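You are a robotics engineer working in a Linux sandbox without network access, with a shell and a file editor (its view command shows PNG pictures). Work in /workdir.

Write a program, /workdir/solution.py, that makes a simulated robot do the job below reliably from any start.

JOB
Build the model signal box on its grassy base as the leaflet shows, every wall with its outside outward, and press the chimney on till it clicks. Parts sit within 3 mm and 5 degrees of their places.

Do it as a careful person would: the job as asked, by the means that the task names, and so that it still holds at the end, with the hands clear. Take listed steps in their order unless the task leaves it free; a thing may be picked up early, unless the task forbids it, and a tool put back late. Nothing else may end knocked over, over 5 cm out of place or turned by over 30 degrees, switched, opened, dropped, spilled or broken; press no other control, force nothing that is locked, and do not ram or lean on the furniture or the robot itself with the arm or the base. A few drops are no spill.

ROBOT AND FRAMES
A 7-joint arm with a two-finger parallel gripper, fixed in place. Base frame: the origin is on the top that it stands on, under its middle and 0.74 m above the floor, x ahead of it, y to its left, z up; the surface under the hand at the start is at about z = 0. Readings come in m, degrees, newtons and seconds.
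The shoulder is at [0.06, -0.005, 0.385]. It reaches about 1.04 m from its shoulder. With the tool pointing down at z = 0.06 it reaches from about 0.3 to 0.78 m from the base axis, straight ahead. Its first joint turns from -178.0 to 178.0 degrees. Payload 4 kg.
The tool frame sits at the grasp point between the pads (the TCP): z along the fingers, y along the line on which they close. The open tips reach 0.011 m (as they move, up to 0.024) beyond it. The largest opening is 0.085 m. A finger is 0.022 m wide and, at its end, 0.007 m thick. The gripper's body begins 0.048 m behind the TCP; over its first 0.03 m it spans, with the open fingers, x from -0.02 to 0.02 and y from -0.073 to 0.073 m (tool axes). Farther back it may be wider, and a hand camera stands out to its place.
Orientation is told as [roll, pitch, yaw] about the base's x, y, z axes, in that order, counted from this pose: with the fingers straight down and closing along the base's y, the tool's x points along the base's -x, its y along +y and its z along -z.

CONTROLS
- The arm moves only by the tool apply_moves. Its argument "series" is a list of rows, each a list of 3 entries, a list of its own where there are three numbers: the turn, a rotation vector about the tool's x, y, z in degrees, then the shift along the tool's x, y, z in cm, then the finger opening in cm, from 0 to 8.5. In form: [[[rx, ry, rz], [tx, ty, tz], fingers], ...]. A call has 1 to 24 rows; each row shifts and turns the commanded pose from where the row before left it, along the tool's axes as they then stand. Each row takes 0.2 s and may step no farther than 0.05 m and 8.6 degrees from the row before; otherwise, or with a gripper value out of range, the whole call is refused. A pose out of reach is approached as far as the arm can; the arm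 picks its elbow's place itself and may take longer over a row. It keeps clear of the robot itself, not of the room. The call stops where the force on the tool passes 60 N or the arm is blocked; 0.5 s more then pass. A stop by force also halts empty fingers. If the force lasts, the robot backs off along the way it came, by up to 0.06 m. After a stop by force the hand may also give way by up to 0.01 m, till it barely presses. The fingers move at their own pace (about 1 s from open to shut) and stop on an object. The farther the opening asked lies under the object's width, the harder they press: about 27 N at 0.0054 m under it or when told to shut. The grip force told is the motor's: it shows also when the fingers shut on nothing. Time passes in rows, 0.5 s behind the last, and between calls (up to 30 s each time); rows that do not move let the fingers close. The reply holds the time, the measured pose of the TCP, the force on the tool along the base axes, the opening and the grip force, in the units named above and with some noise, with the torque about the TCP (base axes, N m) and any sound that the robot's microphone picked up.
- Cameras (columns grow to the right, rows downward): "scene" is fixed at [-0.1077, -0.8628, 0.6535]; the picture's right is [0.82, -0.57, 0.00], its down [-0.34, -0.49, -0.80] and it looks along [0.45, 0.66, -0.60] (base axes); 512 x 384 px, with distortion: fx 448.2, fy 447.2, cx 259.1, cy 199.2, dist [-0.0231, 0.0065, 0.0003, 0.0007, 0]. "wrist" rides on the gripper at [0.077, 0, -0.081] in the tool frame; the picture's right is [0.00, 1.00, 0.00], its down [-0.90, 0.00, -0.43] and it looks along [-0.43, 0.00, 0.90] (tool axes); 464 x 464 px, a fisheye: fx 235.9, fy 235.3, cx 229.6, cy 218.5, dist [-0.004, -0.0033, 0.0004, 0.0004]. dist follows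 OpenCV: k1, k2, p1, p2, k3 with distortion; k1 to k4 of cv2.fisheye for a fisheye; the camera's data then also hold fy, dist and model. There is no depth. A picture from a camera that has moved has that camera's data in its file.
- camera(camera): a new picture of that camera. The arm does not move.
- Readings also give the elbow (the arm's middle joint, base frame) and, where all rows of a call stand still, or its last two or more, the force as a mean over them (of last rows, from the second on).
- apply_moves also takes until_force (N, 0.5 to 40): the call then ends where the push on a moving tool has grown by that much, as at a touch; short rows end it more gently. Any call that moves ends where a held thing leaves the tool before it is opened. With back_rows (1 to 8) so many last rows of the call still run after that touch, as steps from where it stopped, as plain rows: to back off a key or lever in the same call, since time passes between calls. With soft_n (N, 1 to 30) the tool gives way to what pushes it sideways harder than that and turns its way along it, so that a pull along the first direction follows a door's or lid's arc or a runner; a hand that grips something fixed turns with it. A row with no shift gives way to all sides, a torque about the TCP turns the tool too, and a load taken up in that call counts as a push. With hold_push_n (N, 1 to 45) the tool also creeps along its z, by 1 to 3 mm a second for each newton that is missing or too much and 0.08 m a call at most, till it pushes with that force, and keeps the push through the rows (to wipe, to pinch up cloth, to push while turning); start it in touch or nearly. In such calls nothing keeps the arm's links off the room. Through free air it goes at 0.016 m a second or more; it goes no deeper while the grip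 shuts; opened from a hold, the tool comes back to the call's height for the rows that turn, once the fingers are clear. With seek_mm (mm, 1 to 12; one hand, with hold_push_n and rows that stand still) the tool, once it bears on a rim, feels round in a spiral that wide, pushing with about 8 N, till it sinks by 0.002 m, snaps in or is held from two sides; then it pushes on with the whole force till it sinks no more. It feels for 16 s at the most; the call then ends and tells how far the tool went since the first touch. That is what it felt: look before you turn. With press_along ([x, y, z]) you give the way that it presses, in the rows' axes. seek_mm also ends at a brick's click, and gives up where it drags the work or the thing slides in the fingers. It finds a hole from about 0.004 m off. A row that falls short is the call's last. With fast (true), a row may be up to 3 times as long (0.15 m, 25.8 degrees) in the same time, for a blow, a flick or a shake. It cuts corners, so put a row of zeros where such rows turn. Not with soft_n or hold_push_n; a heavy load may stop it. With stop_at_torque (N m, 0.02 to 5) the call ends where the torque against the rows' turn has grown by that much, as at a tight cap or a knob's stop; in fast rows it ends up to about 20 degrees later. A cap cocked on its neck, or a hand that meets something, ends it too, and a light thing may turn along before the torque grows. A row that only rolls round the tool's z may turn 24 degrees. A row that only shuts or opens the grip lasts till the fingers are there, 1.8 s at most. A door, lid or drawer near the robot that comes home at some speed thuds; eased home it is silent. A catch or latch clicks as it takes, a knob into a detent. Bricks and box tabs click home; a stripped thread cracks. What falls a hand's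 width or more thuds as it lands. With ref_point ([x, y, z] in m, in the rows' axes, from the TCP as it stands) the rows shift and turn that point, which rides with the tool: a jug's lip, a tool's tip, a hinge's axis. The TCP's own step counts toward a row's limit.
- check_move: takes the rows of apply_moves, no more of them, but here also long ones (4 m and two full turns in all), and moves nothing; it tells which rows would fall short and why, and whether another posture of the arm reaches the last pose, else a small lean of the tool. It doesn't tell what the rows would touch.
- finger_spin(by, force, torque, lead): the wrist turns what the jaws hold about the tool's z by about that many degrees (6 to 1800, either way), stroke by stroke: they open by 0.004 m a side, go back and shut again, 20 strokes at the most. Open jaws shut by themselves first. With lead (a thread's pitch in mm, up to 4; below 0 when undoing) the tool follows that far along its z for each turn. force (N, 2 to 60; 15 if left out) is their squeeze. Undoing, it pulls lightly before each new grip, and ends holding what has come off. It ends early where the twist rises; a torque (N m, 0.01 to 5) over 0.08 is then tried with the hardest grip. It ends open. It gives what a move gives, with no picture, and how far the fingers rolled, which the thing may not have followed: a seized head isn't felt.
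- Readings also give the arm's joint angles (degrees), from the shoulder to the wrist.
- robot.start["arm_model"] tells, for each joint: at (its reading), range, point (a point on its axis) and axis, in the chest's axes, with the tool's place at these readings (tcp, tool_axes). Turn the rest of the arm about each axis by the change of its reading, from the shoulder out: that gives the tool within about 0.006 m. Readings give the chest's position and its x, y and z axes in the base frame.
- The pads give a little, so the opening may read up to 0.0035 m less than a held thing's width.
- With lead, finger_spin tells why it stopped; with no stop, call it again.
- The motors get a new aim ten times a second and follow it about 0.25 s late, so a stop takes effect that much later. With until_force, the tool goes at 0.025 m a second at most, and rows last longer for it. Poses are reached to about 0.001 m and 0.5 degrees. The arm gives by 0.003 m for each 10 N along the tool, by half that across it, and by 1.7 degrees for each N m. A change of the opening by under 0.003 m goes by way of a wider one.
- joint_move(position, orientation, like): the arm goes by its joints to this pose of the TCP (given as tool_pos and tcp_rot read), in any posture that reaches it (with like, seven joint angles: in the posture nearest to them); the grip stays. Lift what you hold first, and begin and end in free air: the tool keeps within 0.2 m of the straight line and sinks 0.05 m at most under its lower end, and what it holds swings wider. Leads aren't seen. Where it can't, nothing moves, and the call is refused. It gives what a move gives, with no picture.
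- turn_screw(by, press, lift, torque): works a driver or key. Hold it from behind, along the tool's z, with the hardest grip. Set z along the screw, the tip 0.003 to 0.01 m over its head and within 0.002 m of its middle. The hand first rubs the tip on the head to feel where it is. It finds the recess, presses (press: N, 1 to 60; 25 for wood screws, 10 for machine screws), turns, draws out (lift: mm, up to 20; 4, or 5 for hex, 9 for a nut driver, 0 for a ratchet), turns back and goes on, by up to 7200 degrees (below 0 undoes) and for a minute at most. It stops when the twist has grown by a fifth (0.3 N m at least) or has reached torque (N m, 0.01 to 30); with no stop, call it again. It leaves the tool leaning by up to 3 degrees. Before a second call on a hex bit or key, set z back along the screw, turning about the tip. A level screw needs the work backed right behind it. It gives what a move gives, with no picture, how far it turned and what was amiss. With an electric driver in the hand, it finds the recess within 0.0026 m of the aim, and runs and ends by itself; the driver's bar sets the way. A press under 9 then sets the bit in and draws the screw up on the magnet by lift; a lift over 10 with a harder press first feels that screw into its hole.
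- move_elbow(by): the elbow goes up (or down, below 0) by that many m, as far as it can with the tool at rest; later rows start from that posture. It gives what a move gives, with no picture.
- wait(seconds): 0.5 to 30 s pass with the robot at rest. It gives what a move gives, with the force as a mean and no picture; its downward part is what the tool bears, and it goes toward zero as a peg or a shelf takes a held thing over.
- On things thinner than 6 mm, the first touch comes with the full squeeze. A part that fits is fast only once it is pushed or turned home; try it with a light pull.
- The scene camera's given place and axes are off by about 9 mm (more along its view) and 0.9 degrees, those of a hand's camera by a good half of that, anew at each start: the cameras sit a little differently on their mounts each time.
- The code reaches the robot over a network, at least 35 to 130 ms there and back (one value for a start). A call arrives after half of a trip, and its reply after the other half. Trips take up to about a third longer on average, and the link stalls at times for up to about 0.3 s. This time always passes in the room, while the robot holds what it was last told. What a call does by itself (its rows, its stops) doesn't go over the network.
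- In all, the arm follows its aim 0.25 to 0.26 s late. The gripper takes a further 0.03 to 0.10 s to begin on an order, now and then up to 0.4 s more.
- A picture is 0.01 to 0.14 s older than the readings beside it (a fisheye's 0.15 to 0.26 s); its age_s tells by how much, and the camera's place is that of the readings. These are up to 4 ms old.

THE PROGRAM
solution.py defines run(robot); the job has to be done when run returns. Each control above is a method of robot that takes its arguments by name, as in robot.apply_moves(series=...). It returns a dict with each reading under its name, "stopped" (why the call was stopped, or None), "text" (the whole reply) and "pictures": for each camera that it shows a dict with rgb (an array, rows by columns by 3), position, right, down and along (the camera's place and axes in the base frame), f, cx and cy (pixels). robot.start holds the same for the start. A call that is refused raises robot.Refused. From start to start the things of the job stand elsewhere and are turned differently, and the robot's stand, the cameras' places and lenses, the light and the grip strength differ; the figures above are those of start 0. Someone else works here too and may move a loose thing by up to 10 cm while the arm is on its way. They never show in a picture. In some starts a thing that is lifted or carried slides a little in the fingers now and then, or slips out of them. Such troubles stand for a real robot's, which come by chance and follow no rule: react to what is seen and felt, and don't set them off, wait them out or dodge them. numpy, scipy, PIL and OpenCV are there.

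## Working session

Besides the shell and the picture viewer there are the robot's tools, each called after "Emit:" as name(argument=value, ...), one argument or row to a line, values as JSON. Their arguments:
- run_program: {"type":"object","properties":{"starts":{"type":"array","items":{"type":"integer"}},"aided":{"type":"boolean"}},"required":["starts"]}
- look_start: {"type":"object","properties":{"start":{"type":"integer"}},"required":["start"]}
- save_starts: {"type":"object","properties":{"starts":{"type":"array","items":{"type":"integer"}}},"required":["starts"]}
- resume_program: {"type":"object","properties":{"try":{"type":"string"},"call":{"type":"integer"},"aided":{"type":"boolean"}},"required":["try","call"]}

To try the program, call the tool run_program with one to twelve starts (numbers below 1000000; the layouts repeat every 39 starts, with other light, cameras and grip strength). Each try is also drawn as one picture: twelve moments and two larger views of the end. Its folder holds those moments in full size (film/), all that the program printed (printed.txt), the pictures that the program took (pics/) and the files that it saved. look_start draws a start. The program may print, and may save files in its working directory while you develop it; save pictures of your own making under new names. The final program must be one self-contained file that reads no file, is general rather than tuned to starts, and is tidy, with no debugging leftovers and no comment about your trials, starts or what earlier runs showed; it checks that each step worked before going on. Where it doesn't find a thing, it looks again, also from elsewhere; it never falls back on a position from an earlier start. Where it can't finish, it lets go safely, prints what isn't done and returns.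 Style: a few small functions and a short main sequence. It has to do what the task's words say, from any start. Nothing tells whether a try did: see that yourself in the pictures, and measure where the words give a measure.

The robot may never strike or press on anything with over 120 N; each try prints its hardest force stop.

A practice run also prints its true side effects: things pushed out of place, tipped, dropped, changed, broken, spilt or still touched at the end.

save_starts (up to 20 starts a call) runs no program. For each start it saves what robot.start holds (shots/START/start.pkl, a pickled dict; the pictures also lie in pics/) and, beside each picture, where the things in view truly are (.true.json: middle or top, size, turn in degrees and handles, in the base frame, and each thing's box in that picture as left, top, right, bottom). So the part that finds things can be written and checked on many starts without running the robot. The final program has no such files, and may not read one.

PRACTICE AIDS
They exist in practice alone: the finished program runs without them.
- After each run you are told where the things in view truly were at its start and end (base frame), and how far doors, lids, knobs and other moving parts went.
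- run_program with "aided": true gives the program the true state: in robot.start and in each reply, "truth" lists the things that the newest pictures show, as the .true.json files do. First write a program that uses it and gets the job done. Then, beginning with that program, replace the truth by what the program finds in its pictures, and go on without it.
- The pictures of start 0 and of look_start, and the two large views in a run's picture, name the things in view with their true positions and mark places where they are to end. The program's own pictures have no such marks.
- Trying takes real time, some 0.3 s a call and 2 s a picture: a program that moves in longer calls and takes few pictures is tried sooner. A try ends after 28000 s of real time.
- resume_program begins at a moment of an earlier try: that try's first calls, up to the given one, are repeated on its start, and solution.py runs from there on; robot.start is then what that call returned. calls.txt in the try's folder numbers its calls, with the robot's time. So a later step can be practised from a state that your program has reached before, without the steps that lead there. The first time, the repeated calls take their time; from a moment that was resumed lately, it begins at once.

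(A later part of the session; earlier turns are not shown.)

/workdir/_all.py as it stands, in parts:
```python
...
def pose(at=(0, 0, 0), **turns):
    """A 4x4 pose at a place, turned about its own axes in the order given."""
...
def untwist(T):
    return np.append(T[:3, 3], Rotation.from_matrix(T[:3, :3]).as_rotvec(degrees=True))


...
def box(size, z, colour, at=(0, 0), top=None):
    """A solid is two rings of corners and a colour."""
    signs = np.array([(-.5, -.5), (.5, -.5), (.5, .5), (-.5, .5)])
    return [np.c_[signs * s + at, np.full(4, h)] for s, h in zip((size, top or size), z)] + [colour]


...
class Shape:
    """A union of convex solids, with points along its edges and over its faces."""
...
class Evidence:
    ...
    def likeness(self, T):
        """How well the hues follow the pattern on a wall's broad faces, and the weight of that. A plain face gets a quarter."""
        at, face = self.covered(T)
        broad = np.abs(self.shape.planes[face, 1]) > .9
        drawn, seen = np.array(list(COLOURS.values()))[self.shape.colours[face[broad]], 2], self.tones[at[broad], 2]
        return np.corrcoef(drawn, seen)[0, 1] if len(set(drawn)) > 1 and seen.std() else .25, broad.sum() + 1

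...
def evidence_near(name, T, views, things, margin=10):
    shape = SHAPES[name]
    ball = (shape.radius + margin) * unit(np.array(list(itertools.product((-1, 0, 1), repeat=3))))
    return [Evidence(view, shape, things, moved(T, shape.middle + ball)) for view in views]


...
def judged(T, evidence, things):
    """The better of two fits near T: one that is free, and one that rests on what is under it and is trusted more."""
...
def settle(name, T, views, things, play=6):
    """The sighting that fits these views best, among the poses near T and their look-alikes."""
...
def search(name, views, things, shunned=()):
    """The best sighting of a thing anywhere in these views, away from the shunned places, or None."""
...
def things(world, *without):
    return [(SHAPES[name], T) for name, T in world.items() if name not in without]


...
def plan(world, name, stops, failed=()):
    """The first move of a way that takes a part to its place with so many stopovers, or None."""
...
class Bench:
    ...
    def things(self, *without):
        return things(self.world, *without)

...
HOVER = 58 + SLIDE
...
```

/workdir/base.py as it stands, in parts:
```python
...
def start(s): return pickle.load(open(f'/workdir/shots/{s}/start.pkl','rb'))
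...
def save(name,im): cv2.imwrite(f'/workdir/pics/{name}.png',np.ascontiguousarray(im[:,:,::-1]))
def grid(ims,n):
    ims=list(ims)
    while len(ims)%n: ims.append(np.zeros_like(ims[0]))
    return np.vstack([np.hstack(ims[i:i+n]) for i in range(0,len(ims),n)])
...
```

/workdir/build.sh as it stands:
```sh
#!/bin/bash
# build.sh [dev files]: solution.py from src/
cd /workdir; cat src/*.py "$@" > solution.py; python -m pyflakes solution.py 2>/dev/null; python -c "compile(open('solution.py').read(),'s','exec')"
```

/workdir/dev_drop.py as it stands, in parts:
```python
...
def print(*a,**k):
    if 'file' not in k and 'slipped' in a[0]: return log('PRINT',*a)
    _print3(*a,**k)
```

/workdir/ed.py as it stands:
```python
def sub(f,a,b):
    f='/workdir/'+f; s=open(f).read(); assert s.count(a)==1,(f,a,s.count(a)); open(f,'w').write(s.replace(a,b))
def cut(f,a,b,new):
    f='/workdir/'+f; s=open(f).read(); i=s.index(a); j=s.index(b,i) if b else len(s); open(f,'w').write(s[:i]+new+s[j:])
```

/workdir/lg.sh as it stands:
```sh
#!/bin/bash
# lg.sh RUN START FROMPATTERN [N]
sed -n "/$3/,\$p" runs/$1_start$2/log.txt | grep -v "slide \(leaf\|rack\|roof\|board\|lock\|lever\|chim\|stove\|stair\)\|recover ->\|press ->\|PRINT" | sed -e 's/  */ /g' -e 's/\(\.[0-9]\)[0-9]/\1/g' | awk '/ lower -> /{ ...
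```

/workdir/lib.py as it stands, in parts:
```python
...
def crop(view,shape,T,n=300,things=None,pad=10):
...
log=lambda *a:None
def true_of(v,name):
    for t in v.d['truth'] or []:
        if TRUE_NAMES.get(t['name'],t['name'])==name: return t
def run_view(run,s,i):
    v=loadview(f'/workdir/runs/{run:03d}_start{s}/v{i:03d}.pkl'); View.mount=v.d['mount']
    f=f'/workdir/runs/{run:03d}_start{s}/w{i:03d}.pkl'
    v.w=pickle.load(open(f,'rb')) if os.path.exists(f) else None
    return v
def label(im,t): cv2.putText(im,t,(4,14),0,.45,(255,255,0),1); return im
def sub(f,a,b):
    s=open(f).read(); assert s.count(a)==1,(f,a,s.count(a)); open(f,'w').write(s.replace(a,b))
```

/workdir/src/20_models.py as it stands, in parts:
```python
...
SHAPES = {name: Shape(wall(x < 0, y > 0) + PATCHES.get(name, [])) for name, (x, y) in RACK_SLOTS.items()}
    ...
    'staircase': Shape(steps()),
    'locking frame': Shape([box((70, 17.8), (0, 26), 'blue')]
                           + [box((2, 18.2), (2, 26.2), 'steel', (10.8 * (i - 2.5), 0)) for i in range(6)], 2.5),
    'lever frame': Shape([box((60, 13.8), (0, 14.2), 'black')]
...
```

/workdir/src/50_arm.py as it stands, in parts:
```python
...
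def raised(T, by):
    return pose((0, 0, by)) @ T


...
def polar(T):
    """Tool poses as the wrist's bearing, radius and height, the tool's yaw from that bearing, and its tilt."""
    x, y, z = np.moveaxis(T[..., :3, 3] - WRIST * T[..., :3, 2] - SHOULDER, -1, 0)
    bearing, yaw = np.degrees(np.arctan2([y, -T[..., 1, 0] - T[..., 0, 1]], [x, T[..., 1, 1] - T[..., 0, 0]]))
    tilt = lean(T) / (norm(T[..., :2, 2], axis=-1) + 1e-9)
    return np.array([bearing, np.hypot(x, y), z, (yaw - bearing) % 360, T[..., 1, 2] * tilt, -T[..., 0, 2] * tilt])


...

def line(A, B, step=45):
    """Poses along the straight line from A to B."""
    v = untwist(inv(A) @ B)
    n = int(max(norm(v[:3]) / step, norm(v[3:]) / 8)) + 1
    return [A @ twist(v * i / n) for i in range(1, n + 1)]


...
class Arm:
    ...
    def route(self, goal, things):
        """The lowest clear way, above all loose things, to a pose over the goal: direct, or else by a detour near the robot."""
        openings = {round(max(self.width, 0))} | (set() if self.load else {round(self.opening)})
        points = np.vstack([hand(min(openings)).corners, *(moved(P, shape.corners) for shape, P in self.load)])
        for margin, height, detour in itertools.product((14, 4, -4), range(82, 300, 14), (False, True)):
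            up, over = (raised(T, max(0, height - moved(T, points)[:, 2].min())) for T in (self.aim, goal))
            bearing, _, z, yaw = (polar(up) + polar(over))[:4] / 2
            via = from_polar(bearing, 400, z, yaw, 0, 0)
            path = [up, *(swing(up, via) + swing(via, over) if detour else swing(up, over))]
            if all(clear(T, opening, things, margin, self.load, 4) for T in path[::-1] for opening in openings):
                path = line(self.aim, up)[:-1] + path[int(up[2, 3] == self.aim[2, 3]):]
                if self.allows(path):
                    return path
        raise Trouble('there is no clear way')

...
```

```bash
cd /workdir && grep -n "locking" runs/029_start148/log.txt | cut -c1-200 | head -40
```

```text
12:[31 v9] search locking frame -> S(c2.10 e0.56 [ 268.61 -359.04    9.1   -17.06 -118.49  118.49])
33:[62 v13] ===== 1 build_in locking frame time 122.70 cpu 96
34:[66 v14] settle locking frame -> S(c2.58 e0.46 [ 260.01 -384.97    9.1   -89.18   14.27  -14.27])
35:[66 v14] plan locking frame 0 -> None
36:[66 v14] plan locking frame 1 -> Move(grasp [  0.    15.28  18.55 102.8  102.8  -39.46] w70.0 o82.0 r82.0 lean 48/42 goal [ 180. -480.    0.    0.    0.  150.])
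38:[79 v15] pick locking frame -> None
40:[94 v15] put locking frame False -> None
41:[98 v16] settle locking frame -> S(c0.11 e0.12 [ 180.15 -478.78   -6.99   -2.08   -0.51  150.45])
42:[102 v17] settle locking frame -> S(c0.69 e0.34 [ 179.48 -479.62    0.     -0.      0.    149.41])
43:[102 v17] search locking frame -> S(c0.54 e0.58 [ 179.26 -479.82   25.37 -172.37   46.9    -1.  ])
50:[120 v23] slide locking frame -> ([ 180.14 -479.51    0.      0.      0.    149.66], 0.65)
54:[120 v23] search locking frame -> None
61:[138 v29] search locking frame -> S(c2.22 e0.54 [-60.62 522.24  35.   -47.57  80.59  47.57])
65:[138 v29] search locking frame -> S(c2.22 e0.54 [-60.62 522.24  35.   -47.57  80.59  47.57])
66:[142 v30] settle locking frame -> S(c0.00 e0.01 [-86.32 551.82  40.7   78.5   63.06 -79.47])
67:[146 v31] settle locking frame -> S(c0.00 e0.02 [-102.7   533.4    26.46  136.54  117.28    0.27])
68:[146 v31] search locking frame -> None
76:[164 v37] slide locking frame -> ([-60.62 522.24  35.   -47.57  80.59  47.57], 0.00)
77:[164 v37] search locking frame -> None
81:[164 v37] search locking frame -> None
88:[183 v43] search locking frame -> None
92:[183 v43] search locking frame -> None
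99:[201 v49] search locking frame -> S(c2.38 e0.56 [-61.44 517.29  35.   -91.11 -52.02 -91.11])
103:[201 v49] search locking frame -> None
111:[219 v55] search locking frame -> None
115:[219 v55] search locking frame -> None
116:[219 v55] PRINT locking frame: it is nowhere to be seen
125:[242 v61] search locking frame -> None
136:[261 v67] search locking frame -> None
140:[261 v67] search locking frame -> None
148:[279 v73] search locking frame -> S(c2.23 e0.40 [-60.97 522.73  35.   -48.47  80.22  48.47])
152:[279 v73] search locking frame -> S(c2.23 e0.40 [-60.97 522.73  35.   -48.47  80.22  48.47])
153:[283 v74] settle locking frame -> S(c0.00 e0.06 [-90.27 537.9   35.15  71.17  68.87 -70.34])
154:[287 v75] settle locking frame -> S(c0.00 e0.00 [-95.74 525.62  26.2  126.48 128.07   0.  ])
155:[287 v75] search locking frame -> None
163:[306 v81] slide locking frame -> ([-60.97 522.73  35.   -48.47  80.22  48.47], 0.00)
164:[306 v81] search locking frame -> None
168:[306 v81] search locking frame -> None
175:[325 v87] search locking frame -> None
179:[325 v87] search locking frame -> None
```

```bash
cd /workdir && cat look.py track.py; cat > t.py <<'EOF'
from lib import *
ims=[]
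for i in (14,15,16,17,18,20,21):
    v=run_view(29,148,i); t=true_of(v,'locking frame'); print(i,t and {k:t[k] for k in t if k not in('name','box')})
    ims.append(label(v.rgb.copy(),str(i)))
save('a',grid(ims[:6],3))
EOF
python t.py; sed -n 36,45p runs/029_start148/log.txt | cut -c1-200
```

```text
from lib import *
# look.py run:start:view:name ... -> crops with the world drawn
ims=[]
for a in sys.argv[1:]:
    r,s,i,n=a.split(':'); v=run_view(int(r),int(s),int(i)); n=[k for k in SHAPES if k.startswith(n)][0]
    try: W=run_view(int(r),int(s),int(i)+1).d['world']
    except Exception: W=v.d['world']
    t=true_of(v,n); T=W.get(n)
    c=np.array(t['centre'])*1000 if t else moved(T,SHAPES[n].middle[None])[0]
    ball=Shape([box((120,120),(-20,20),'table')],50)
    ims.append(label(crop(v,ball,pose(c),380,[(SHAPES[n],T)] if T is not None else []),a+(f" t{t['tilt']}" if t else '')))
    print(a,t and (t['centre'],t['tilt'],t['yaw']),T is not None and moved(T,SHAPES[n].middle[None])[0].round(1))
save('a',grid(ims,3))
from lib import *
r,s,n=sys.argv[1].split(':'); n=[k for k in [*SHAPES,'slotted wall board'] if k.startswith(n)][0]; p=None
for f in sorted(glob.glob(f'runs/{int(r):03d}_start{s}/v*.pkl')):
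    d=load(f)
    for t in d['truth'] or []:
        q=(t['centre'],t.get('tilt'),t.get('yaw'))
        if TRUE_NAMES.get(t['name'],t['name'])==n and q!=p: print(f[-7:-4],q,end='; '); p=q
print()
14 {'centre': [0.264, -0.372, 0.009], 'size': [0.07, 0.018, 0.026], 'yaw': -16.0, 'tilt': 90, 'foot_top_z': [0.0, 0.018]}
15 {'centre': [0.264, -0.372, 0.009], 'size': [0.07, 0.018, 0.026], 'yaw': -16.0, 'tilt': 90, 'foot_top_z': [0.0, 0.018]}
16 {'centre': [0.179, -0.48, 0.013], 'size': [0.07, 0.018, 0.026], 'yaw': -30.0, 'tilt': 180, 'foot_top_z': [0.0, 0.026]}
17 {'centre': [0.179, -0.48, 0.013], 'size': [0.07, 0.018, 0.026], 'yaw': -30.0, 'tilt': 180, 'foot_top_z': [0.0, 0.026]}
18 {'centre': [0.179, -0.48, 0.013], 'size': [0.07, 0.018, 0.026], 'yaw': -30.0, 'tilt': 180, 'foot_top_z': [0.0, 0.026]}
20 {'centre': [0.179, -0.48, 0.013], 'size': [0.07, 0.018, 0.026], 'yaw': -30.0, 'tilt': 180, 'foot_top_z': [0.0, 0.026]}
21 {'centre': [0.179, -0.48, 0.013], 'size': [0.07, 0.018, 0.026], 'yaw': -30.0, 'tilt': 180, 'foot_top_z': [0.0, 0.026]}
[66 v14] plan locking frame 1 -> Move(grasp [  0.    15.28  18.55 102.8  102.8  -39.46] w70.0 o82.0 r82.0 lean 48/42 goal [ 180. -480.    0.    0.    0.  150.])
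[70 v15] judged -> S(c2.48 e0.42 [ 260.05 -384.95    9.1    18.66  117.54  117.54])
[79 v15] pick locking frame -> None
[92 v15] lower -> 1.54
[94 v15] put locking frame False -> None
[98 v16] settle locking frame -> S(c0.11 e0.12 [ 180.15 -478.78   -6.99   -2.08   -0.51  150.45])
[102 v17] settle locking frame -> S(c0.69 e0.34 [ 179.48 -479.62    0.     -0.      0.    149.41])
[102 v17] search locking frame -> S(c0.54 e0.58 [ 179.26 -479.82   25.37 -172.37   46.9    -1.  ])
[120 v23] slide base -> ([329.82 102.31   0.     0.     0.    19.18], 0.71)
[120 v23] slide leaflet -> ([570.25  80.33   0.     0.     0.   -89.98], 0.51)
```

View /workdir/pics/a.png

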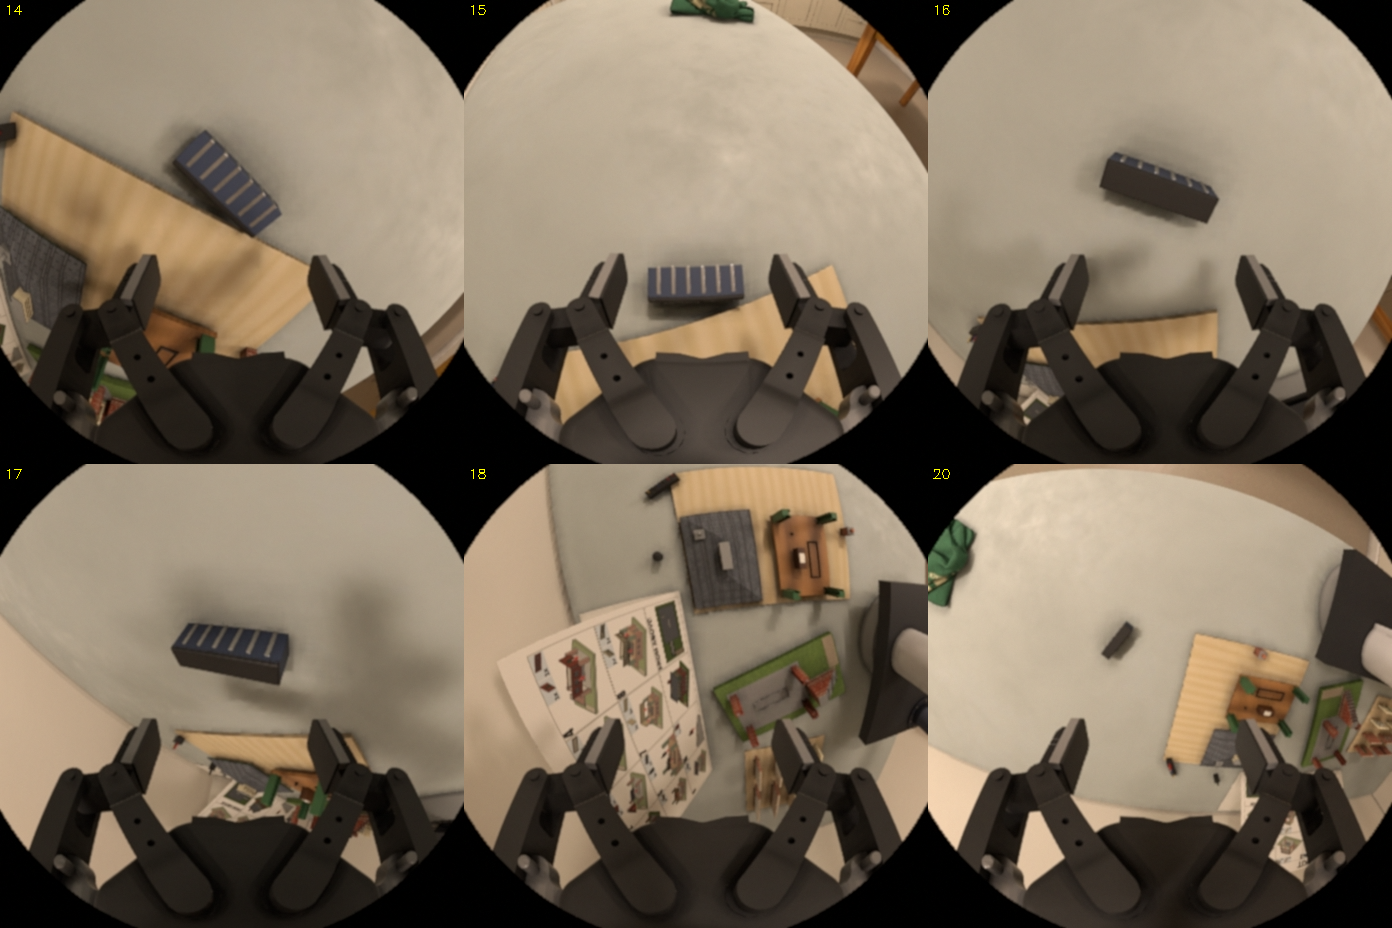

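```bash
cd /workdir && cat > t.py <<'EOF'
from lib import *
ims=[]
def add(r,s,i):
    v=run_view(r,s,i); t=true_of(v,'locking frame'); c=np.array(t['centre'])*1000
    ims.append(label(crop(v,Shape([box((70,70),(-13,13),'table')],50),pose(c),400,[]),f'{r}:{s}:{i} t{t["tilt"]}'))
for i in (14,15,16,17): add(29,148,i)
for r,s in (29,155),(29,127),(25,34),(24,31):
    for l in open(f'runs/{r:03d}_start{s}/log.txt'):
        if 'settle locking' in l: add(r,s,int(re.search(r' v(\d+)\]',l)[1])); break
save('a',grid(ims,4))
EOF
python t.py
```

```text
(no output)
```

View /workdir/pics/a.png

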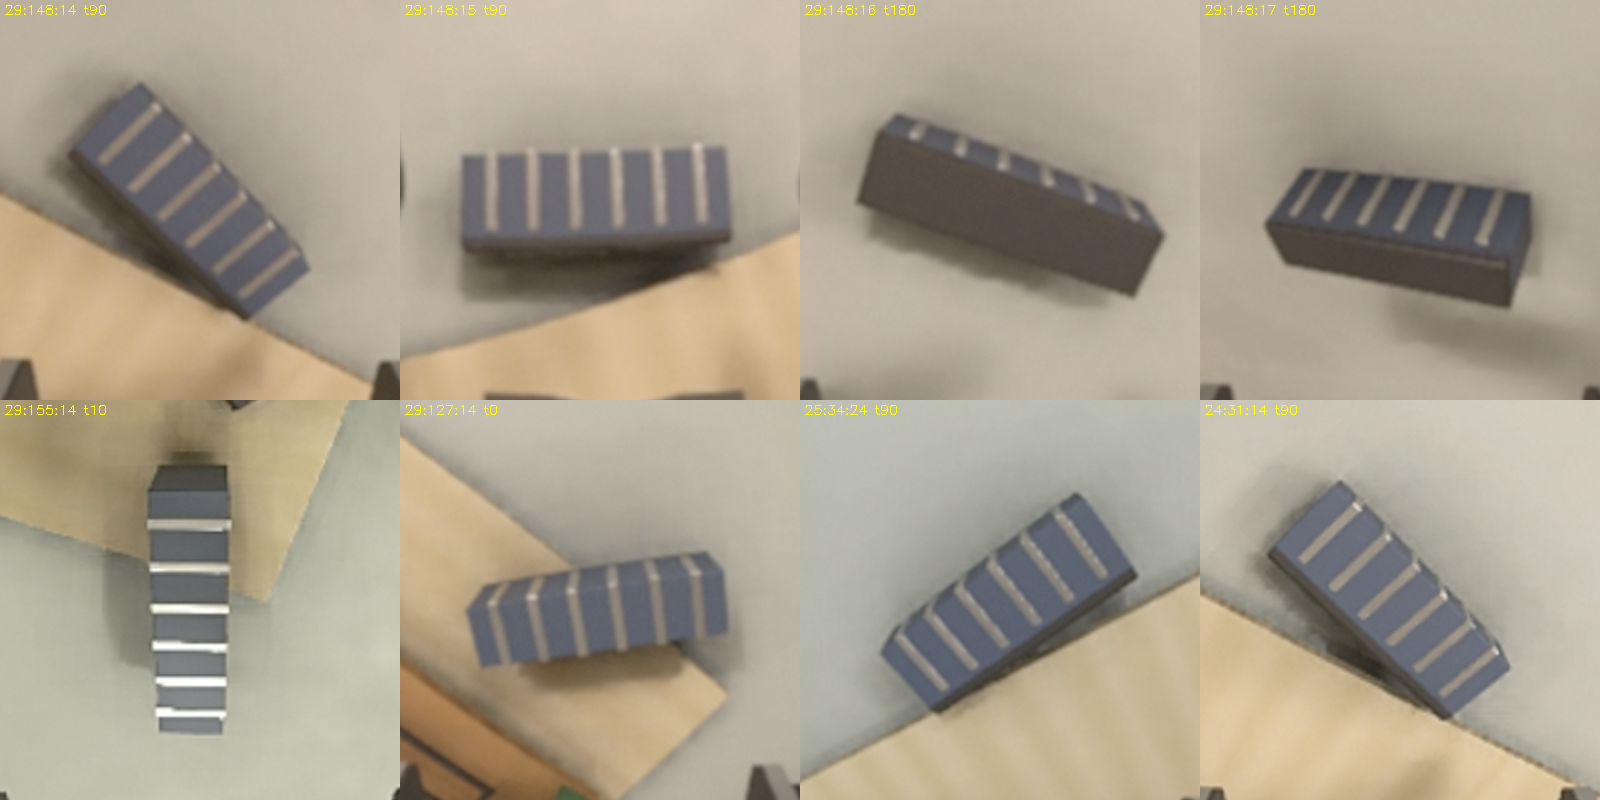

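```bash
cd /workdir && cat > t2.py <<'EOF'
from ed import *
sub('src/20_models.py',"""Shape([box((70, 17.8), (0, 26), 'blue')]
                           + [box((2, 18.2), (2, 26.2), 'steel',""","""Shape([box((70, 17.8), (0, 2.6), 'black'), box((70, 17.8), (2.6, 26), 'blue')]
                           + [box((2, 18.2), (5, 26.2), 'steel',""")
EOF
python t2.py; cat > t.py <<'EOF'
from lib import *
ims=[]; n='locking frame'; S=SHAPES[n]
cases=[(29,148,[14]),(29,148,[15]),(29,148,[16]),(29,148,[17]),(29,148,[16,17]),(25,34,[24]),(24,31,[14]),(29,155,[14]),(29,127,[14])]
for r,s in (16,31),(24,34):
    for l in open(f'runs/{r:03d}_start{s}/log.txt'):
        if 'settle locking' in l: cases.append((r,s,[int(re.search(r' v(\d+)\]',l)[1])])); break
for r,s,ids in cases:
    vs=[run_view(r,s,i) for i in ids]; w=vs[0].d['world']; t=true_of(vs[0],n); oth=things(w,n)
    f=settle(n,w[n],vs,oth); ev=evidence_near(n,f.pose,vs,oth,18); m=pose(S.middle)
    alts=[judged(f.pose@m@q@inv(m),ev,oth) for q in (pose(z=180),pose(x=180),pose(y=180))]
    print(r,s,ids,'tilt',t['tilt'],'up',f.pose[:3,2],'c%.2f e%.2f m%.0f'%(f.colours,f.edges,f.merit),'| alts',['c%.2f e%.2f m%.0f'%(a.colours,a.edges,a.merit) for a in alts],'lik',[round(ev[0].likeness(a.pose)[0],2) for a in alts])
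    ims.append(label(crop(vs[0],S,f.pose,400),f'{r}:{s}:{ids}'))
save('a',grid(ims,4))
EOF
python t.py
```

```text
29 148 [14] tilt 90 up [-0.28 -0.96  0.  ] c2.90 e0.40 m2408 | alts ['c2.91 e0.40 m2494', 'c2.44 e0.30 m1133', 'c2.44 e0.41 m1187'] lik [np.float64(0.75), np.float64(0.56), np.float64(0.51)]
29 148 [15] tilt 90 up [-0.28 -0.96 -0.  ] c2.94 e0.53 m2862 | alts ['c2.93 e0.54 m2948', 'c2.13 e0.37 m999', 'c2.11 e0.36 m958'] lik [np.float64(0.79), np.float64(0.25), np.float64(0.25)]
29 148 [16] tilt 180 up [ 0. -0. -1.] c3.47 e0.61 m5929 | alts ['c3.46 e0.59 m5376', 'c-0.04 e0.40 m-18', 'c-0.05 e0.40 m-18'] lik [np.float64(0.56), np.float64(0.55), np.float64(0.55)]
29 148 [17] tilt 180 up [-0.01 -0.02 -1.  ] c3.18 e0.60 m3367 | alts ['c3.19 e0.59 m3282', 'c1.31 e0.32 m757', 'c1.31 e0.30 m644'] lik [np.float64(0.64), np.float64(0.61), np.float64(0.61)]
29 148 [16, 17] tilt 180 up [-0.  0. -1.] c3.28 e0.50 m8293 | alts ['c3.27 e0.50 m8141', 'c0.70 e0.27 m515', 'c0.70 e0.27 m498'] lik [np.float64(0.51), np.float64(0.56), np.float64(0.55)]
25 34 [24] tilt 90 up [ 0.13 -0.99 -0.  ] c3.08 e0.44 m3171 | alts ['c3.08 e0.42 m2919', 'c1.98 e0.43 m1950', 'c1.98 e0.44 m1985'] lik [np.float64(0.83), np.float64(0.23), np.float64(0.23)]
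24 31 [14] tilt 90 up [-0.28 -0.96 -0.  ] c3.03 e0.56 m4966 | alts ['c3.03 e0.57 m5150', 'c2.44 e0.48 m2904', 'c2.44 e0.48 m2862'] lik [np.float64(0.78), np.float64(0.62), np.float64(0.62)]
29 155 [14] tilt 10 up [-0.16 -0.01  0.99] c2.56 e0.71 m4681 | alts ['c2.56 e0.68 m4283', 'c0.06 e0.54 m61', 'c0.12 e0.58 m76'] lik [0.25, 0.25, 0.25]
29 127 [14] tilt 0 up [-0.  0.  1.] c3.13 e0.63 m5725 | alts ['c3.12 e0.53 m4024', 'c-1.04 e0.33 m-449', 'c-1.04 e0.31 m-408'] lik [np.float64(0.58), np.float64(0.17), np.float64(0.16)]
16 31 [14] tilt 90 up [-0.28 -0.96 -0.  ] c3.00 e0.58 m5352 | alts ['c3.00 e0.59 m5401', 'c2.40 e0.49 m3098', 'c2.39 e0.55 m3754'] lik [np.float64(0.78), np.float64(0.71), np.float64(0.72)]
24 34 [14] tilt 90 up [ 0.13 -0.99  0.  ] c2.69 e0.66 m6131 | alts ['c2.69 e0.65 m5822', 'c1.86 e0.50 m2440', 'c1.86 e0.50 m2437'] lik [np.float64(0.78), np.float64(0.25), np.float64(0.25)]
```

```bash
cd /workdir && cat > t.py <<'EOF'
from lib import *
v=run_view(29,148,17); w=v.d['world']; n='locking frame'
w[n]=settle(n,w[n],[v],things(w,n)).pose
for st in range(4):
    m=plan(w,n,st); print(st,m and (untwist(m.grasp),untwist(m.goal),m.width))
    if m: break
EOF
python t.py; ./lg.sh 029 143 "build_in roof" 30; echo; ./lg.sh 029 141 "set_aside stove" 22; echo; ./lg.sh 029 147 "build_in locking" 14
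```

```text
0 None
1 None
2 (array([  0.  ,  10.94,   4.15,  32.85, -32.85,  85.58]), array([ 180. , -466.9,    9.1,   90. ,    0. ,    0. ]), np.float64(70.0))
[580 v64] ===== 13 build_in roof time 977.3 cpu 165
[584 v65] settle roof -> S(c3.6 e0.6 [ 482.4 -559. 4.1 4.2 -1.1 150.7 ])
[584 v65] plan roof 0 -> Move(grasp [ 6. 0. 52.9 0. 180. 0. ] w14.5 o26.5 r26.5 lean 3/0 goal [311.2 -92.0 124.0 -0.0 -0.0 117.2])
[588 v66] judged -> S(c3.5 e0.5 [ 482.5 -559.1 4.1 4.2 -1.1 150.7])
[593 v66] pick roof -> None
[594 v66] SHORT row 4, 5 (row 4: joint 4 at its end (1 is at the shoulder); short by 0.0 m and 0.0 degree
[595 v66] SHORT row 5, 6 (row 5: joint 4 at its end (1 is at the shoulder); short by 0.08 m and 0.0 degre
[596 v66] SHORT row 5, 6 (row 5: joint 4 at its end (1 is at the shoulder); short by 0.09 m and 0.0 degre
[597 v66] SHORT row 4, 5, 6 (row 4: joint 4 at its end (1 is at the shoulder); short by 0.09 m and 0.0 de
[598 v66] SHORT row 4, 5, 6 (row 4: joint 4 at its end (1 is at the shoulder); short by 0.09 m and 0.0 de
[599 v66] SHORT row 4, 5 (row 4: joint 4 at its end (1 is at the shoulder); short by 0.0 m and 0.0 degree
[600 v66] SHORT row 5, 6 (row 5: joint 4 at its end (1 is at the shoulder); short by 0.08 m and 0.0 degre
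[601 v66] SHORT row 5, 6 (row 5: joint 4 at its end (1 is at the shoulder); short by 0.09 m and 0.0 degre
[602 v66] SHORT row 4, 5, 6 (row 4: joint 4 at its end (1 is at the shoulder); short by 0.09 m and 0.0 de
[603 v66] SHORT row 4, 5, 6 (row 4: joint 4 at its end (1 is at the shoulder); short by 0.09 m and 0.0 de
[604 v66] SHORT row 4, 5 (row 4: joint 4 at its end (1 is at the shoulder); short by 0.0 m and 0.0 degree
[605 v66] SHORT row 5, 6 (row 5: joint 4 at its end (1 is at the shoulder); short by 0.08 m and 0.0 degre
[606 v66] SHORT row 5, 6 (row 5: joint 4 at its end (1 is at the shoulder); short by 0.09 m and 0.0 degre
[607 v66] SHORT row 4, 5, 6 (row 4: joint 4 at its end (1 is at the shoulder); short by 0.09 m and 0.0 de
[608 v66] SHORT row 4, 5, 6 (row 4: joint 4 at its end (1 is at the shoulder); short by 0.09 m and 0.0 de
[608 v66] put roof True TROUBLE there is no clear way
[610 v66] redirected roof -> Move(grasp [ 5.7 0. 54.4 0. 179.9 0. ] w14.5 o26.5 r26.5 lean 3/0 goal [540. 160. 0. 0. 0. 0.])
[611 v66] SHORT row 3, 4 (row 3: joint 4 at its end (1 is at the shoulder); short by 0.06 m and 0.0 degre
[612 v66] SHORT row 3, 4 (row 3: joint 4 at its end (1 is at the shoulder); short by 0.06 m and 0.0 degre
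[613 v66] SHORT row 3, 4 (row 3: joint 4 at its end (1 is at the shoulder); short by 0.06 m and 0.0 degre
[613 v66] put roof False TROUBLE there is no clear way
[613 v66] recover TROUBLE there is no clear way
[615 v66] redirected roof -> Move(grasp [ 5.7 0. 54.4 0. 179.9 0. ] w14.5 o26.5 r26.5 lean 3/0 goal [540. 160. 0. 0. 0. 0.])
[616 v66] SHORT row 1, 2, 3 (row 1: joint 4 at its end (1 is at the shoulder); short by 0.06 m and 0.0 de
[617 v66] SHORT row 1, 2, 3 (row 1: joint 4 at its end (1 is at the shoulder); short by 0.06 m and 0.0 de

[61 v19] ===== 0 set_aside stove time 79.5 cpu 84
[61 v19] handy stove -> False
[65 v20] settle stove -> S(c3.1 e0.5 [ 454.6 -518.5 13.2 137.8 23.5 110.2])
[65 v20] handy stove -> False
[69 v21] judged -> S(c2.6 e0.4 [ 454.7 -518.9 13.2 -131.9 1.7 -102.4])
[77 v21] pick stove TROUBLE the hand met something
[98 v27] slide base -> ([278.3 -89.7 0. 0. 0. 85.2], 0.7)
[98 v27] slide floor -> ([ 252.0 -369.7 13.1 -0.1 0.1 -90. ], 0.7)
[98 v27] handy stove -> False
[106 v29] settle stove -> S(c3.4 e0.5 [ 455.1 -516.7 7.2 57.6 75.6 64.6])
[106 v29] handy stove -> False
[106 v29] ===== 0 set_aside lever frame time 183.4 cpu 92
[106 v29] handy lever frame -> True
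[106 v29] ===== 0 set_aside chimney time 183.4 cpu 93
[106 v29] handy chimney -> True
[106 v29] ===== 0 build_in staircase time 183.4 cpu 93
[113 v31] settle staircase -> S(c2.5 e0.7 [ 23.3 -566.7 0. -0. -0. 29.7])
[113 v31] plan staircase 0 -> Move(grasp [ 10. 0. 46.8 0. 180. 0. ] w22 o34 r34 lean 0/0 goal [ 257.8 -201.3 18. 0. 0. 85.2])
[117 v32] judged -> S(c2.6 e0.6 [ 23.2 -566.6 0. -0. -0. 29.5])
[124 v32] pick staircase -> None
[127 v33] slide base -> ([278.9 -89.8 0. 0. 0. 85.1], 0.6)
[127 v33] slide base -> ([279.1 -89.7 0. 0. 0. 85.0], 0.6)

[63 v13] ===== 1 build_in locking frame time 114.6 cpu 72
[67 v14] settle locking frame -> S(c3.0 e0.6 [ 90.8 -366.0 0. -0. 0. 103.6])
[67 v14] plan locking frame 0 -> Move(grasp [ -0. 0. 32.2 0. 180. 0. ] w18.2 o30.2 r30.2 lean 0/0 goal [ 309.1 -142.6 18. 0. 0. 87.5])
[71 v15] judged -> S(c3.1 e0.6 [ 90.6 -366.1 0. -0. -0. 103.5])
[76 v15] pick locking frame TROUBLE the fingers missed it
[96 v21] slide base -> ([ 308.6 -142.3 0. -0. -0. -92.3], 0.7)
[96 v21] slide floor -> ([ 247.2 -394.4 12.0 -0.3 -0.4 85.2], 0.6)
[96 v21] search locking frame -> S(c1.3 e0.7 [ 28.2 -370.1 0. 0. 0. -81.5 ])
[104 v23] settle locking frame -> S(c2.8 e0.5 [ 28.2 -370.8 0. -0. -0. -81.1])
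[104 v23] plan locking frame 0 -> Move(grasp [ -0. 0. 32.2 0. 180. 0. ] w18.2 o30.2 r30.2 lean 0/0 goal [ 309.1 -142.6 18. 0. 0. 87.5])
[108 v24] judged -> S(c2.9 e0.5 [ 28.2 -370.9 0. -0. -0. 98.7])
[113 v24] pick locking frame -> None
[116 v25] slide base -> ([ 309.0 -142.2 0. -0. -0. -92.4], 0.7)
[116 v25] slide base -> ([ 309.0 -142.2 0. -0. -0. -92.4], 0.7)
```

```bash
cd /workdir && ./lg.sh 029 143 "build_in roof" 200 | grep -v SHORT | sed -n 6,40p; grep -E "^(59[2-6]|609|610|611|614|62[0-9]) " runs/029_start143/replies.txt | sed -e 's/ft_force.*joint angles/joints/' | cut -c1-420 | head -18
```

```text
[608 v66] put roof True TROUBLE there is no clear way
[610 v66] redirected roof -> Move(grasp [ 5.7 0. 54.4 0. 179.9 0. ] w14.5 o26.5 r26.5 lean 3/0 goal [540. 160. 0. 0. 0. 0.])
[613 v66] put roof False TROUBLE there is no clear way
[613 v66] recover TROUBLE there is no clear way
[615 v66] redirected roof -> Move(grasp [ 5.7 0. 54.4 0. 179.9 0. ] w14.5 o26.5 r26.5 lean 3/0 goal [540. 160. 0. 0. 0. 0.])
[618 v66] put roof False TROUBLE there is no clear way
[618 v66] recover TROUBLE there is no clear way
[638 v72] slide base -> ([311.7 -91.2 0. 0. 0. 117.2], 0.7)
[638 v72] search chimney -> S(c0.4 e0.2 [ 300.8 -38.9 43.5 -76.2 -8.9 -128.3])
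[638 v72] redirected roof -> Move(grasp [ 5.7 0. 54.4 0. 179.9 0. ] w14.5 o26.5 r26.5 lean 3/0 goal [540. 160. 0. 0. 0. 0.])
0.6 [654 v72] put roof False -> None
[661 v74] settle roof -> S(c3.5 e0.6 [539.6 160.2 0. -0. 0. -0.2 ])
[661 v74] plan roof 0 -> Move(grasp [ -0. 0. 52.9 180. 0. 0. ] w14.5 o26.5 r26.5 lean 0/0 goal [311.2 -92.0 124.0 -0.0 -0.0 117.2])
[666 v75] judged -> S(c3.5 e0.5 [539.3 160.1 0. -0. -0. -0.3])
[673 v75] pick roof -> None
[677 v76] slide floor -> ([311.0 -90.9 74.0 -0.0 -0.0 117.0], 0.4)
[677 v76] slide floor -> ([311.7 -90.5 74.0 -0.0 -0.0 117.5], 0.3)
[677 v76] slide floor -> ([310.5 -91.0 74.0 -0.0 -0.0 116.6], 0.4)
[677 v76] slide floor -> ([311.2 -90.4 74.0 -0.0 -0.0 117.4], 0.3)
[677 v76] slide floor -> ([312.9 -96.1 74.0 -0.0 -0.0 116.8], 0.1)
0.3 [693 v76] put roof True -> True
[694 v77] fit_snugly roof -> S(c2.5 e0.7 [311.5 -89.9 124.1 0.1 0. 116.9])
[694 v77] seated roof -> True
[694 v77] ===== 14 build_in chimney time 1133.1 cpu 185
[698 v78] settle chimney -> S(c2.2 e0.6 [ 386.6 -368.8 6. -0. -0. -115.1])
[698 v78] plan chimney 0 -> Move(grasp [ 1.4 0. 32.2 -179.0 -0. 18.8] w16 o28 r28 lean 12/12 goal [263.9 -67.1 149.2 0.0 0.0 26.9])
[703 v79] judged -> S(c2.3 e0.5 [ 386.1 -368.8 6. 0. -0. -120.7 ])
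[708 v79] pick chimney -> None
[728 v80] HEARD snap
-0.1 [731 v80] put chimney True -> True
[732 v81] fit_snugly chimney -> S(c1.5 e0.6 [264.2 -67.4 149.1 0.0 0.0 27.1])
[732 v81] seated chimney -> True
[733 v81] ===== end time 1195.9 cpu 186
592 apply_moves {'series': (1, [-0.0, 0.0, -0.0], 0.45)} -> time: 995.3 | tool_pos: [0.4802, -0.5579, 0.0588] | tcp_rot: [0.2, -3.3, 150.6] | joints: [-49.2, 79.7, 15.8, 27.9, -14.5, 76.3, 27.0] |    
593 apply_moves {'series': (8, [-2.26, 0.0, -39.94], 0.45), 'until_force': 12} -> time: 997.5 | tool_pos: [0.4807, -0.5574, 0.0977] | tcp_rot: [0.2, -3.3, 150.6] | joints: [-49.1, 76.5, 15.8, 27.9, -14.1, 79.4, 26.9] |    
594 check_move {'series': (20, [-492.94, -166.82, -200.48], 0.45)} -> would fall short: row 4, 5 (row 4: joint 4 at its end (1 is at the shoulder); short by 0.01 m and 0.0 degrees; another posture of the arm reaches the last pose)
595 check_move {'series': (21, [-493.73, -166.82, -214.46], 0.45)} -> would fall short: row 5, 6 (row 5: joint 4 at its end (1 is at the shoulder); short by 0.028 m and 0.0 degrees; another posture of the arm reaches the last pose)
596 check_move {'series': (21, [-494.52, -166.82, -228.44], 0.45)} -> would fall short: row 5, 6 (row 5: joint 4 at its end (1 is at the shoulder); short by 0.039 m and 0.0 degrees; another posture of the arm reaches the last pose)
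609 apply_moves {'series': (6, [0.0, 0.0, -0.0], 0.45)} -> time: 1002.8 | tool_pos: [0.4807, -0.5574, 0.0973] | tcp_rot: [0.2, -3.3, 150.6] | joints: [-49.2, 76.6, 15.8, 27.9, -14.1, 79.4, 26.9] |    
610 apply_moves {'series': (4, [-2.26, -0.0, -39.94], 0.45), 'until_force': 10} -> time: 1005.0 | tool_pos: [0.4805, -0.5572, 0.1381] | tcp_rot: [0.2, -3.3, 150.6] | joints: [-49.3, 73.9, 15.8, 26.5, -13.7, 83.5, 26.7] |    
611 check_move {'series': (17, [220.23, -210.32, -202.14], 0.45)} -> would fall short: row 3, 4 (row 3: joint 4 at its end (1 is at the shoulder); short by 0.086 m and 0.0 degrees; another posture of the arm reaches the last pose)
614 apply_moves {'series': (6, [0.0, -0.0, -0.0], 0.45)} -> time: 1008.6 | tool_pos: [0.4807, -0.5572, 0.138] | tcp_rot: [0.2, -3.3, 150.6] | joints: [-49.3, 73.9, 15.8, 26.5, -13.7, 83.5, 26.7] |    
620 apply_moves {'series': (4, [-2.26, 0.0, -39.94], 0.45), 'until_force': 10} -> time: 1016.6 | tool_pos: [0.4803, -0.5578, 0.2177] | tcp_rot: [0.2, -3.3, 150.6] | joints: [-50.5, 71.8, 15.7, 16.3, -13.3, 95.4, 25.6] |    
621 check_move {'series': (15, [-410.74, -259.74, -96.45], 0.45)} -> every row is in reach
622 apply_moves {'series': (17, [-410.74, -259.74, -96.45], 0.45)} -> time: 1021.7 | tool_pos: [0.4557, -0.0685, 0.3221] | tcp_rot: [0.3, 0.1, 80.1] | joints: [16.8, 19.5, 35.7, 102.5, -12.6, 62.3, -76.6] |    
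623 camera {'camera': 'wrist'} -> taken
624 check_move {'series': (10, [355.76, -187.58, 0.0], 0.45)} -> every row is in reach
625 apply_moves {'series': (12, [355.76, -187.58, 0.0], 0.45)} -> time: 1025.1 | tool_pos: [0.4443, -0.4642, 0.3203] | tcp_rot: [0.1, 0.1, 39.8] | joints: [-33.4, 47.6, 41.1, 57.2, -29.1, 84.1, -73.1] |    
626 camera {'camera': 'wrist'} -> taken
627 check_move {'series': (8, [257.95, 191.5, 0.26], 0.45)} -> every row is in reach
628 apply_moves {'series': (10, [257.95, 191.5, 0.26], 0.45)} -> time: 1028.0 | tool_pos: [0.135, -0.4114, 0.3189] | tcp_rot: [0.0, 0.0, 10.1] | joints: [-41.4, 26.3, 55.5, 100.5, -23.6, 65.7, -65.8] |    
```

```bash
cd /workdir && cat > t2.py <<'EOF'
from ed import *
sub('src/50_arm.py','''def line(A, B, step=45):''','''def lifted(T, by):
    """A tool pose that is raised, and drawn in towards the robot where it would be out of reach otherwise."""
    bearing, radius, z = polar(raised(T, by))[:3]
    back = np.clip(radius - np.sqrt(705 ** 2 - z ** 2), 0, by / 2)
    return pose(pose(z=bearing)[:3, :3] @ (-back, 0, by)) @ T


def line(A, B, step=45):''')
sub('src/50_arm.py','up, over = (raised(T, max(','up, over = (lifted(T, max(')
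EOF
python t2.py; cat > t.py <<'EOF'
from lib import *
v=run_view(29,143,66); w=dict(v.d['world']); m=plan(w,'roof',0); del w['roof']
class A(Arm):
    def __init__(s): pass
    def allows(s,p): print('allows?',len(p),max(np.hypot(*polar(T)[1:3]) for T in p)); return True
a=A(); a.aim=raised(m.start@m.grasp,40); a.width=14; a.opening=4.; a.load=[(SHAPES['roof'],inv(m.grasp))]
print(np.hypot(*polar(a.aim)[1:3]))
p=a.route(raised(m.goal@m.grasp,HOVER),things(w)); print([T[:3,3].round() for T in p[:6]],[np.hypot(*polar(T)[1:3]).round() for T in p[:8]])
print((lifted(a.aim,0)==a.aim).all())
EOF
python t.py; ./build.sh dev_common.py; python -c "print([l+156 for l in (31,26,7,18,27,25,33,29,37,14,21,19)])"
```

```text
714.2691511673688
allows? 15 708.6138971174146
[array([ 475., -551.,  139.]), array([ 470., -545.,  181.]), array([ 465., -538.,  223.]), array([ 463., -496.,  226.]), array([ 459., -454.,  228.]), array([ 452., -414.,  230.])] [np.float64(709.0), np.float64(706.0), np.float64(705.0), np.float64(670.0), np.float64(636.0), np.float64(601.0), np.float64(567.0), np.float64(533.0)]
True
[187, 182, 163, 174, 183, 181, 189, 185, 193, 170, 177, 175]
```

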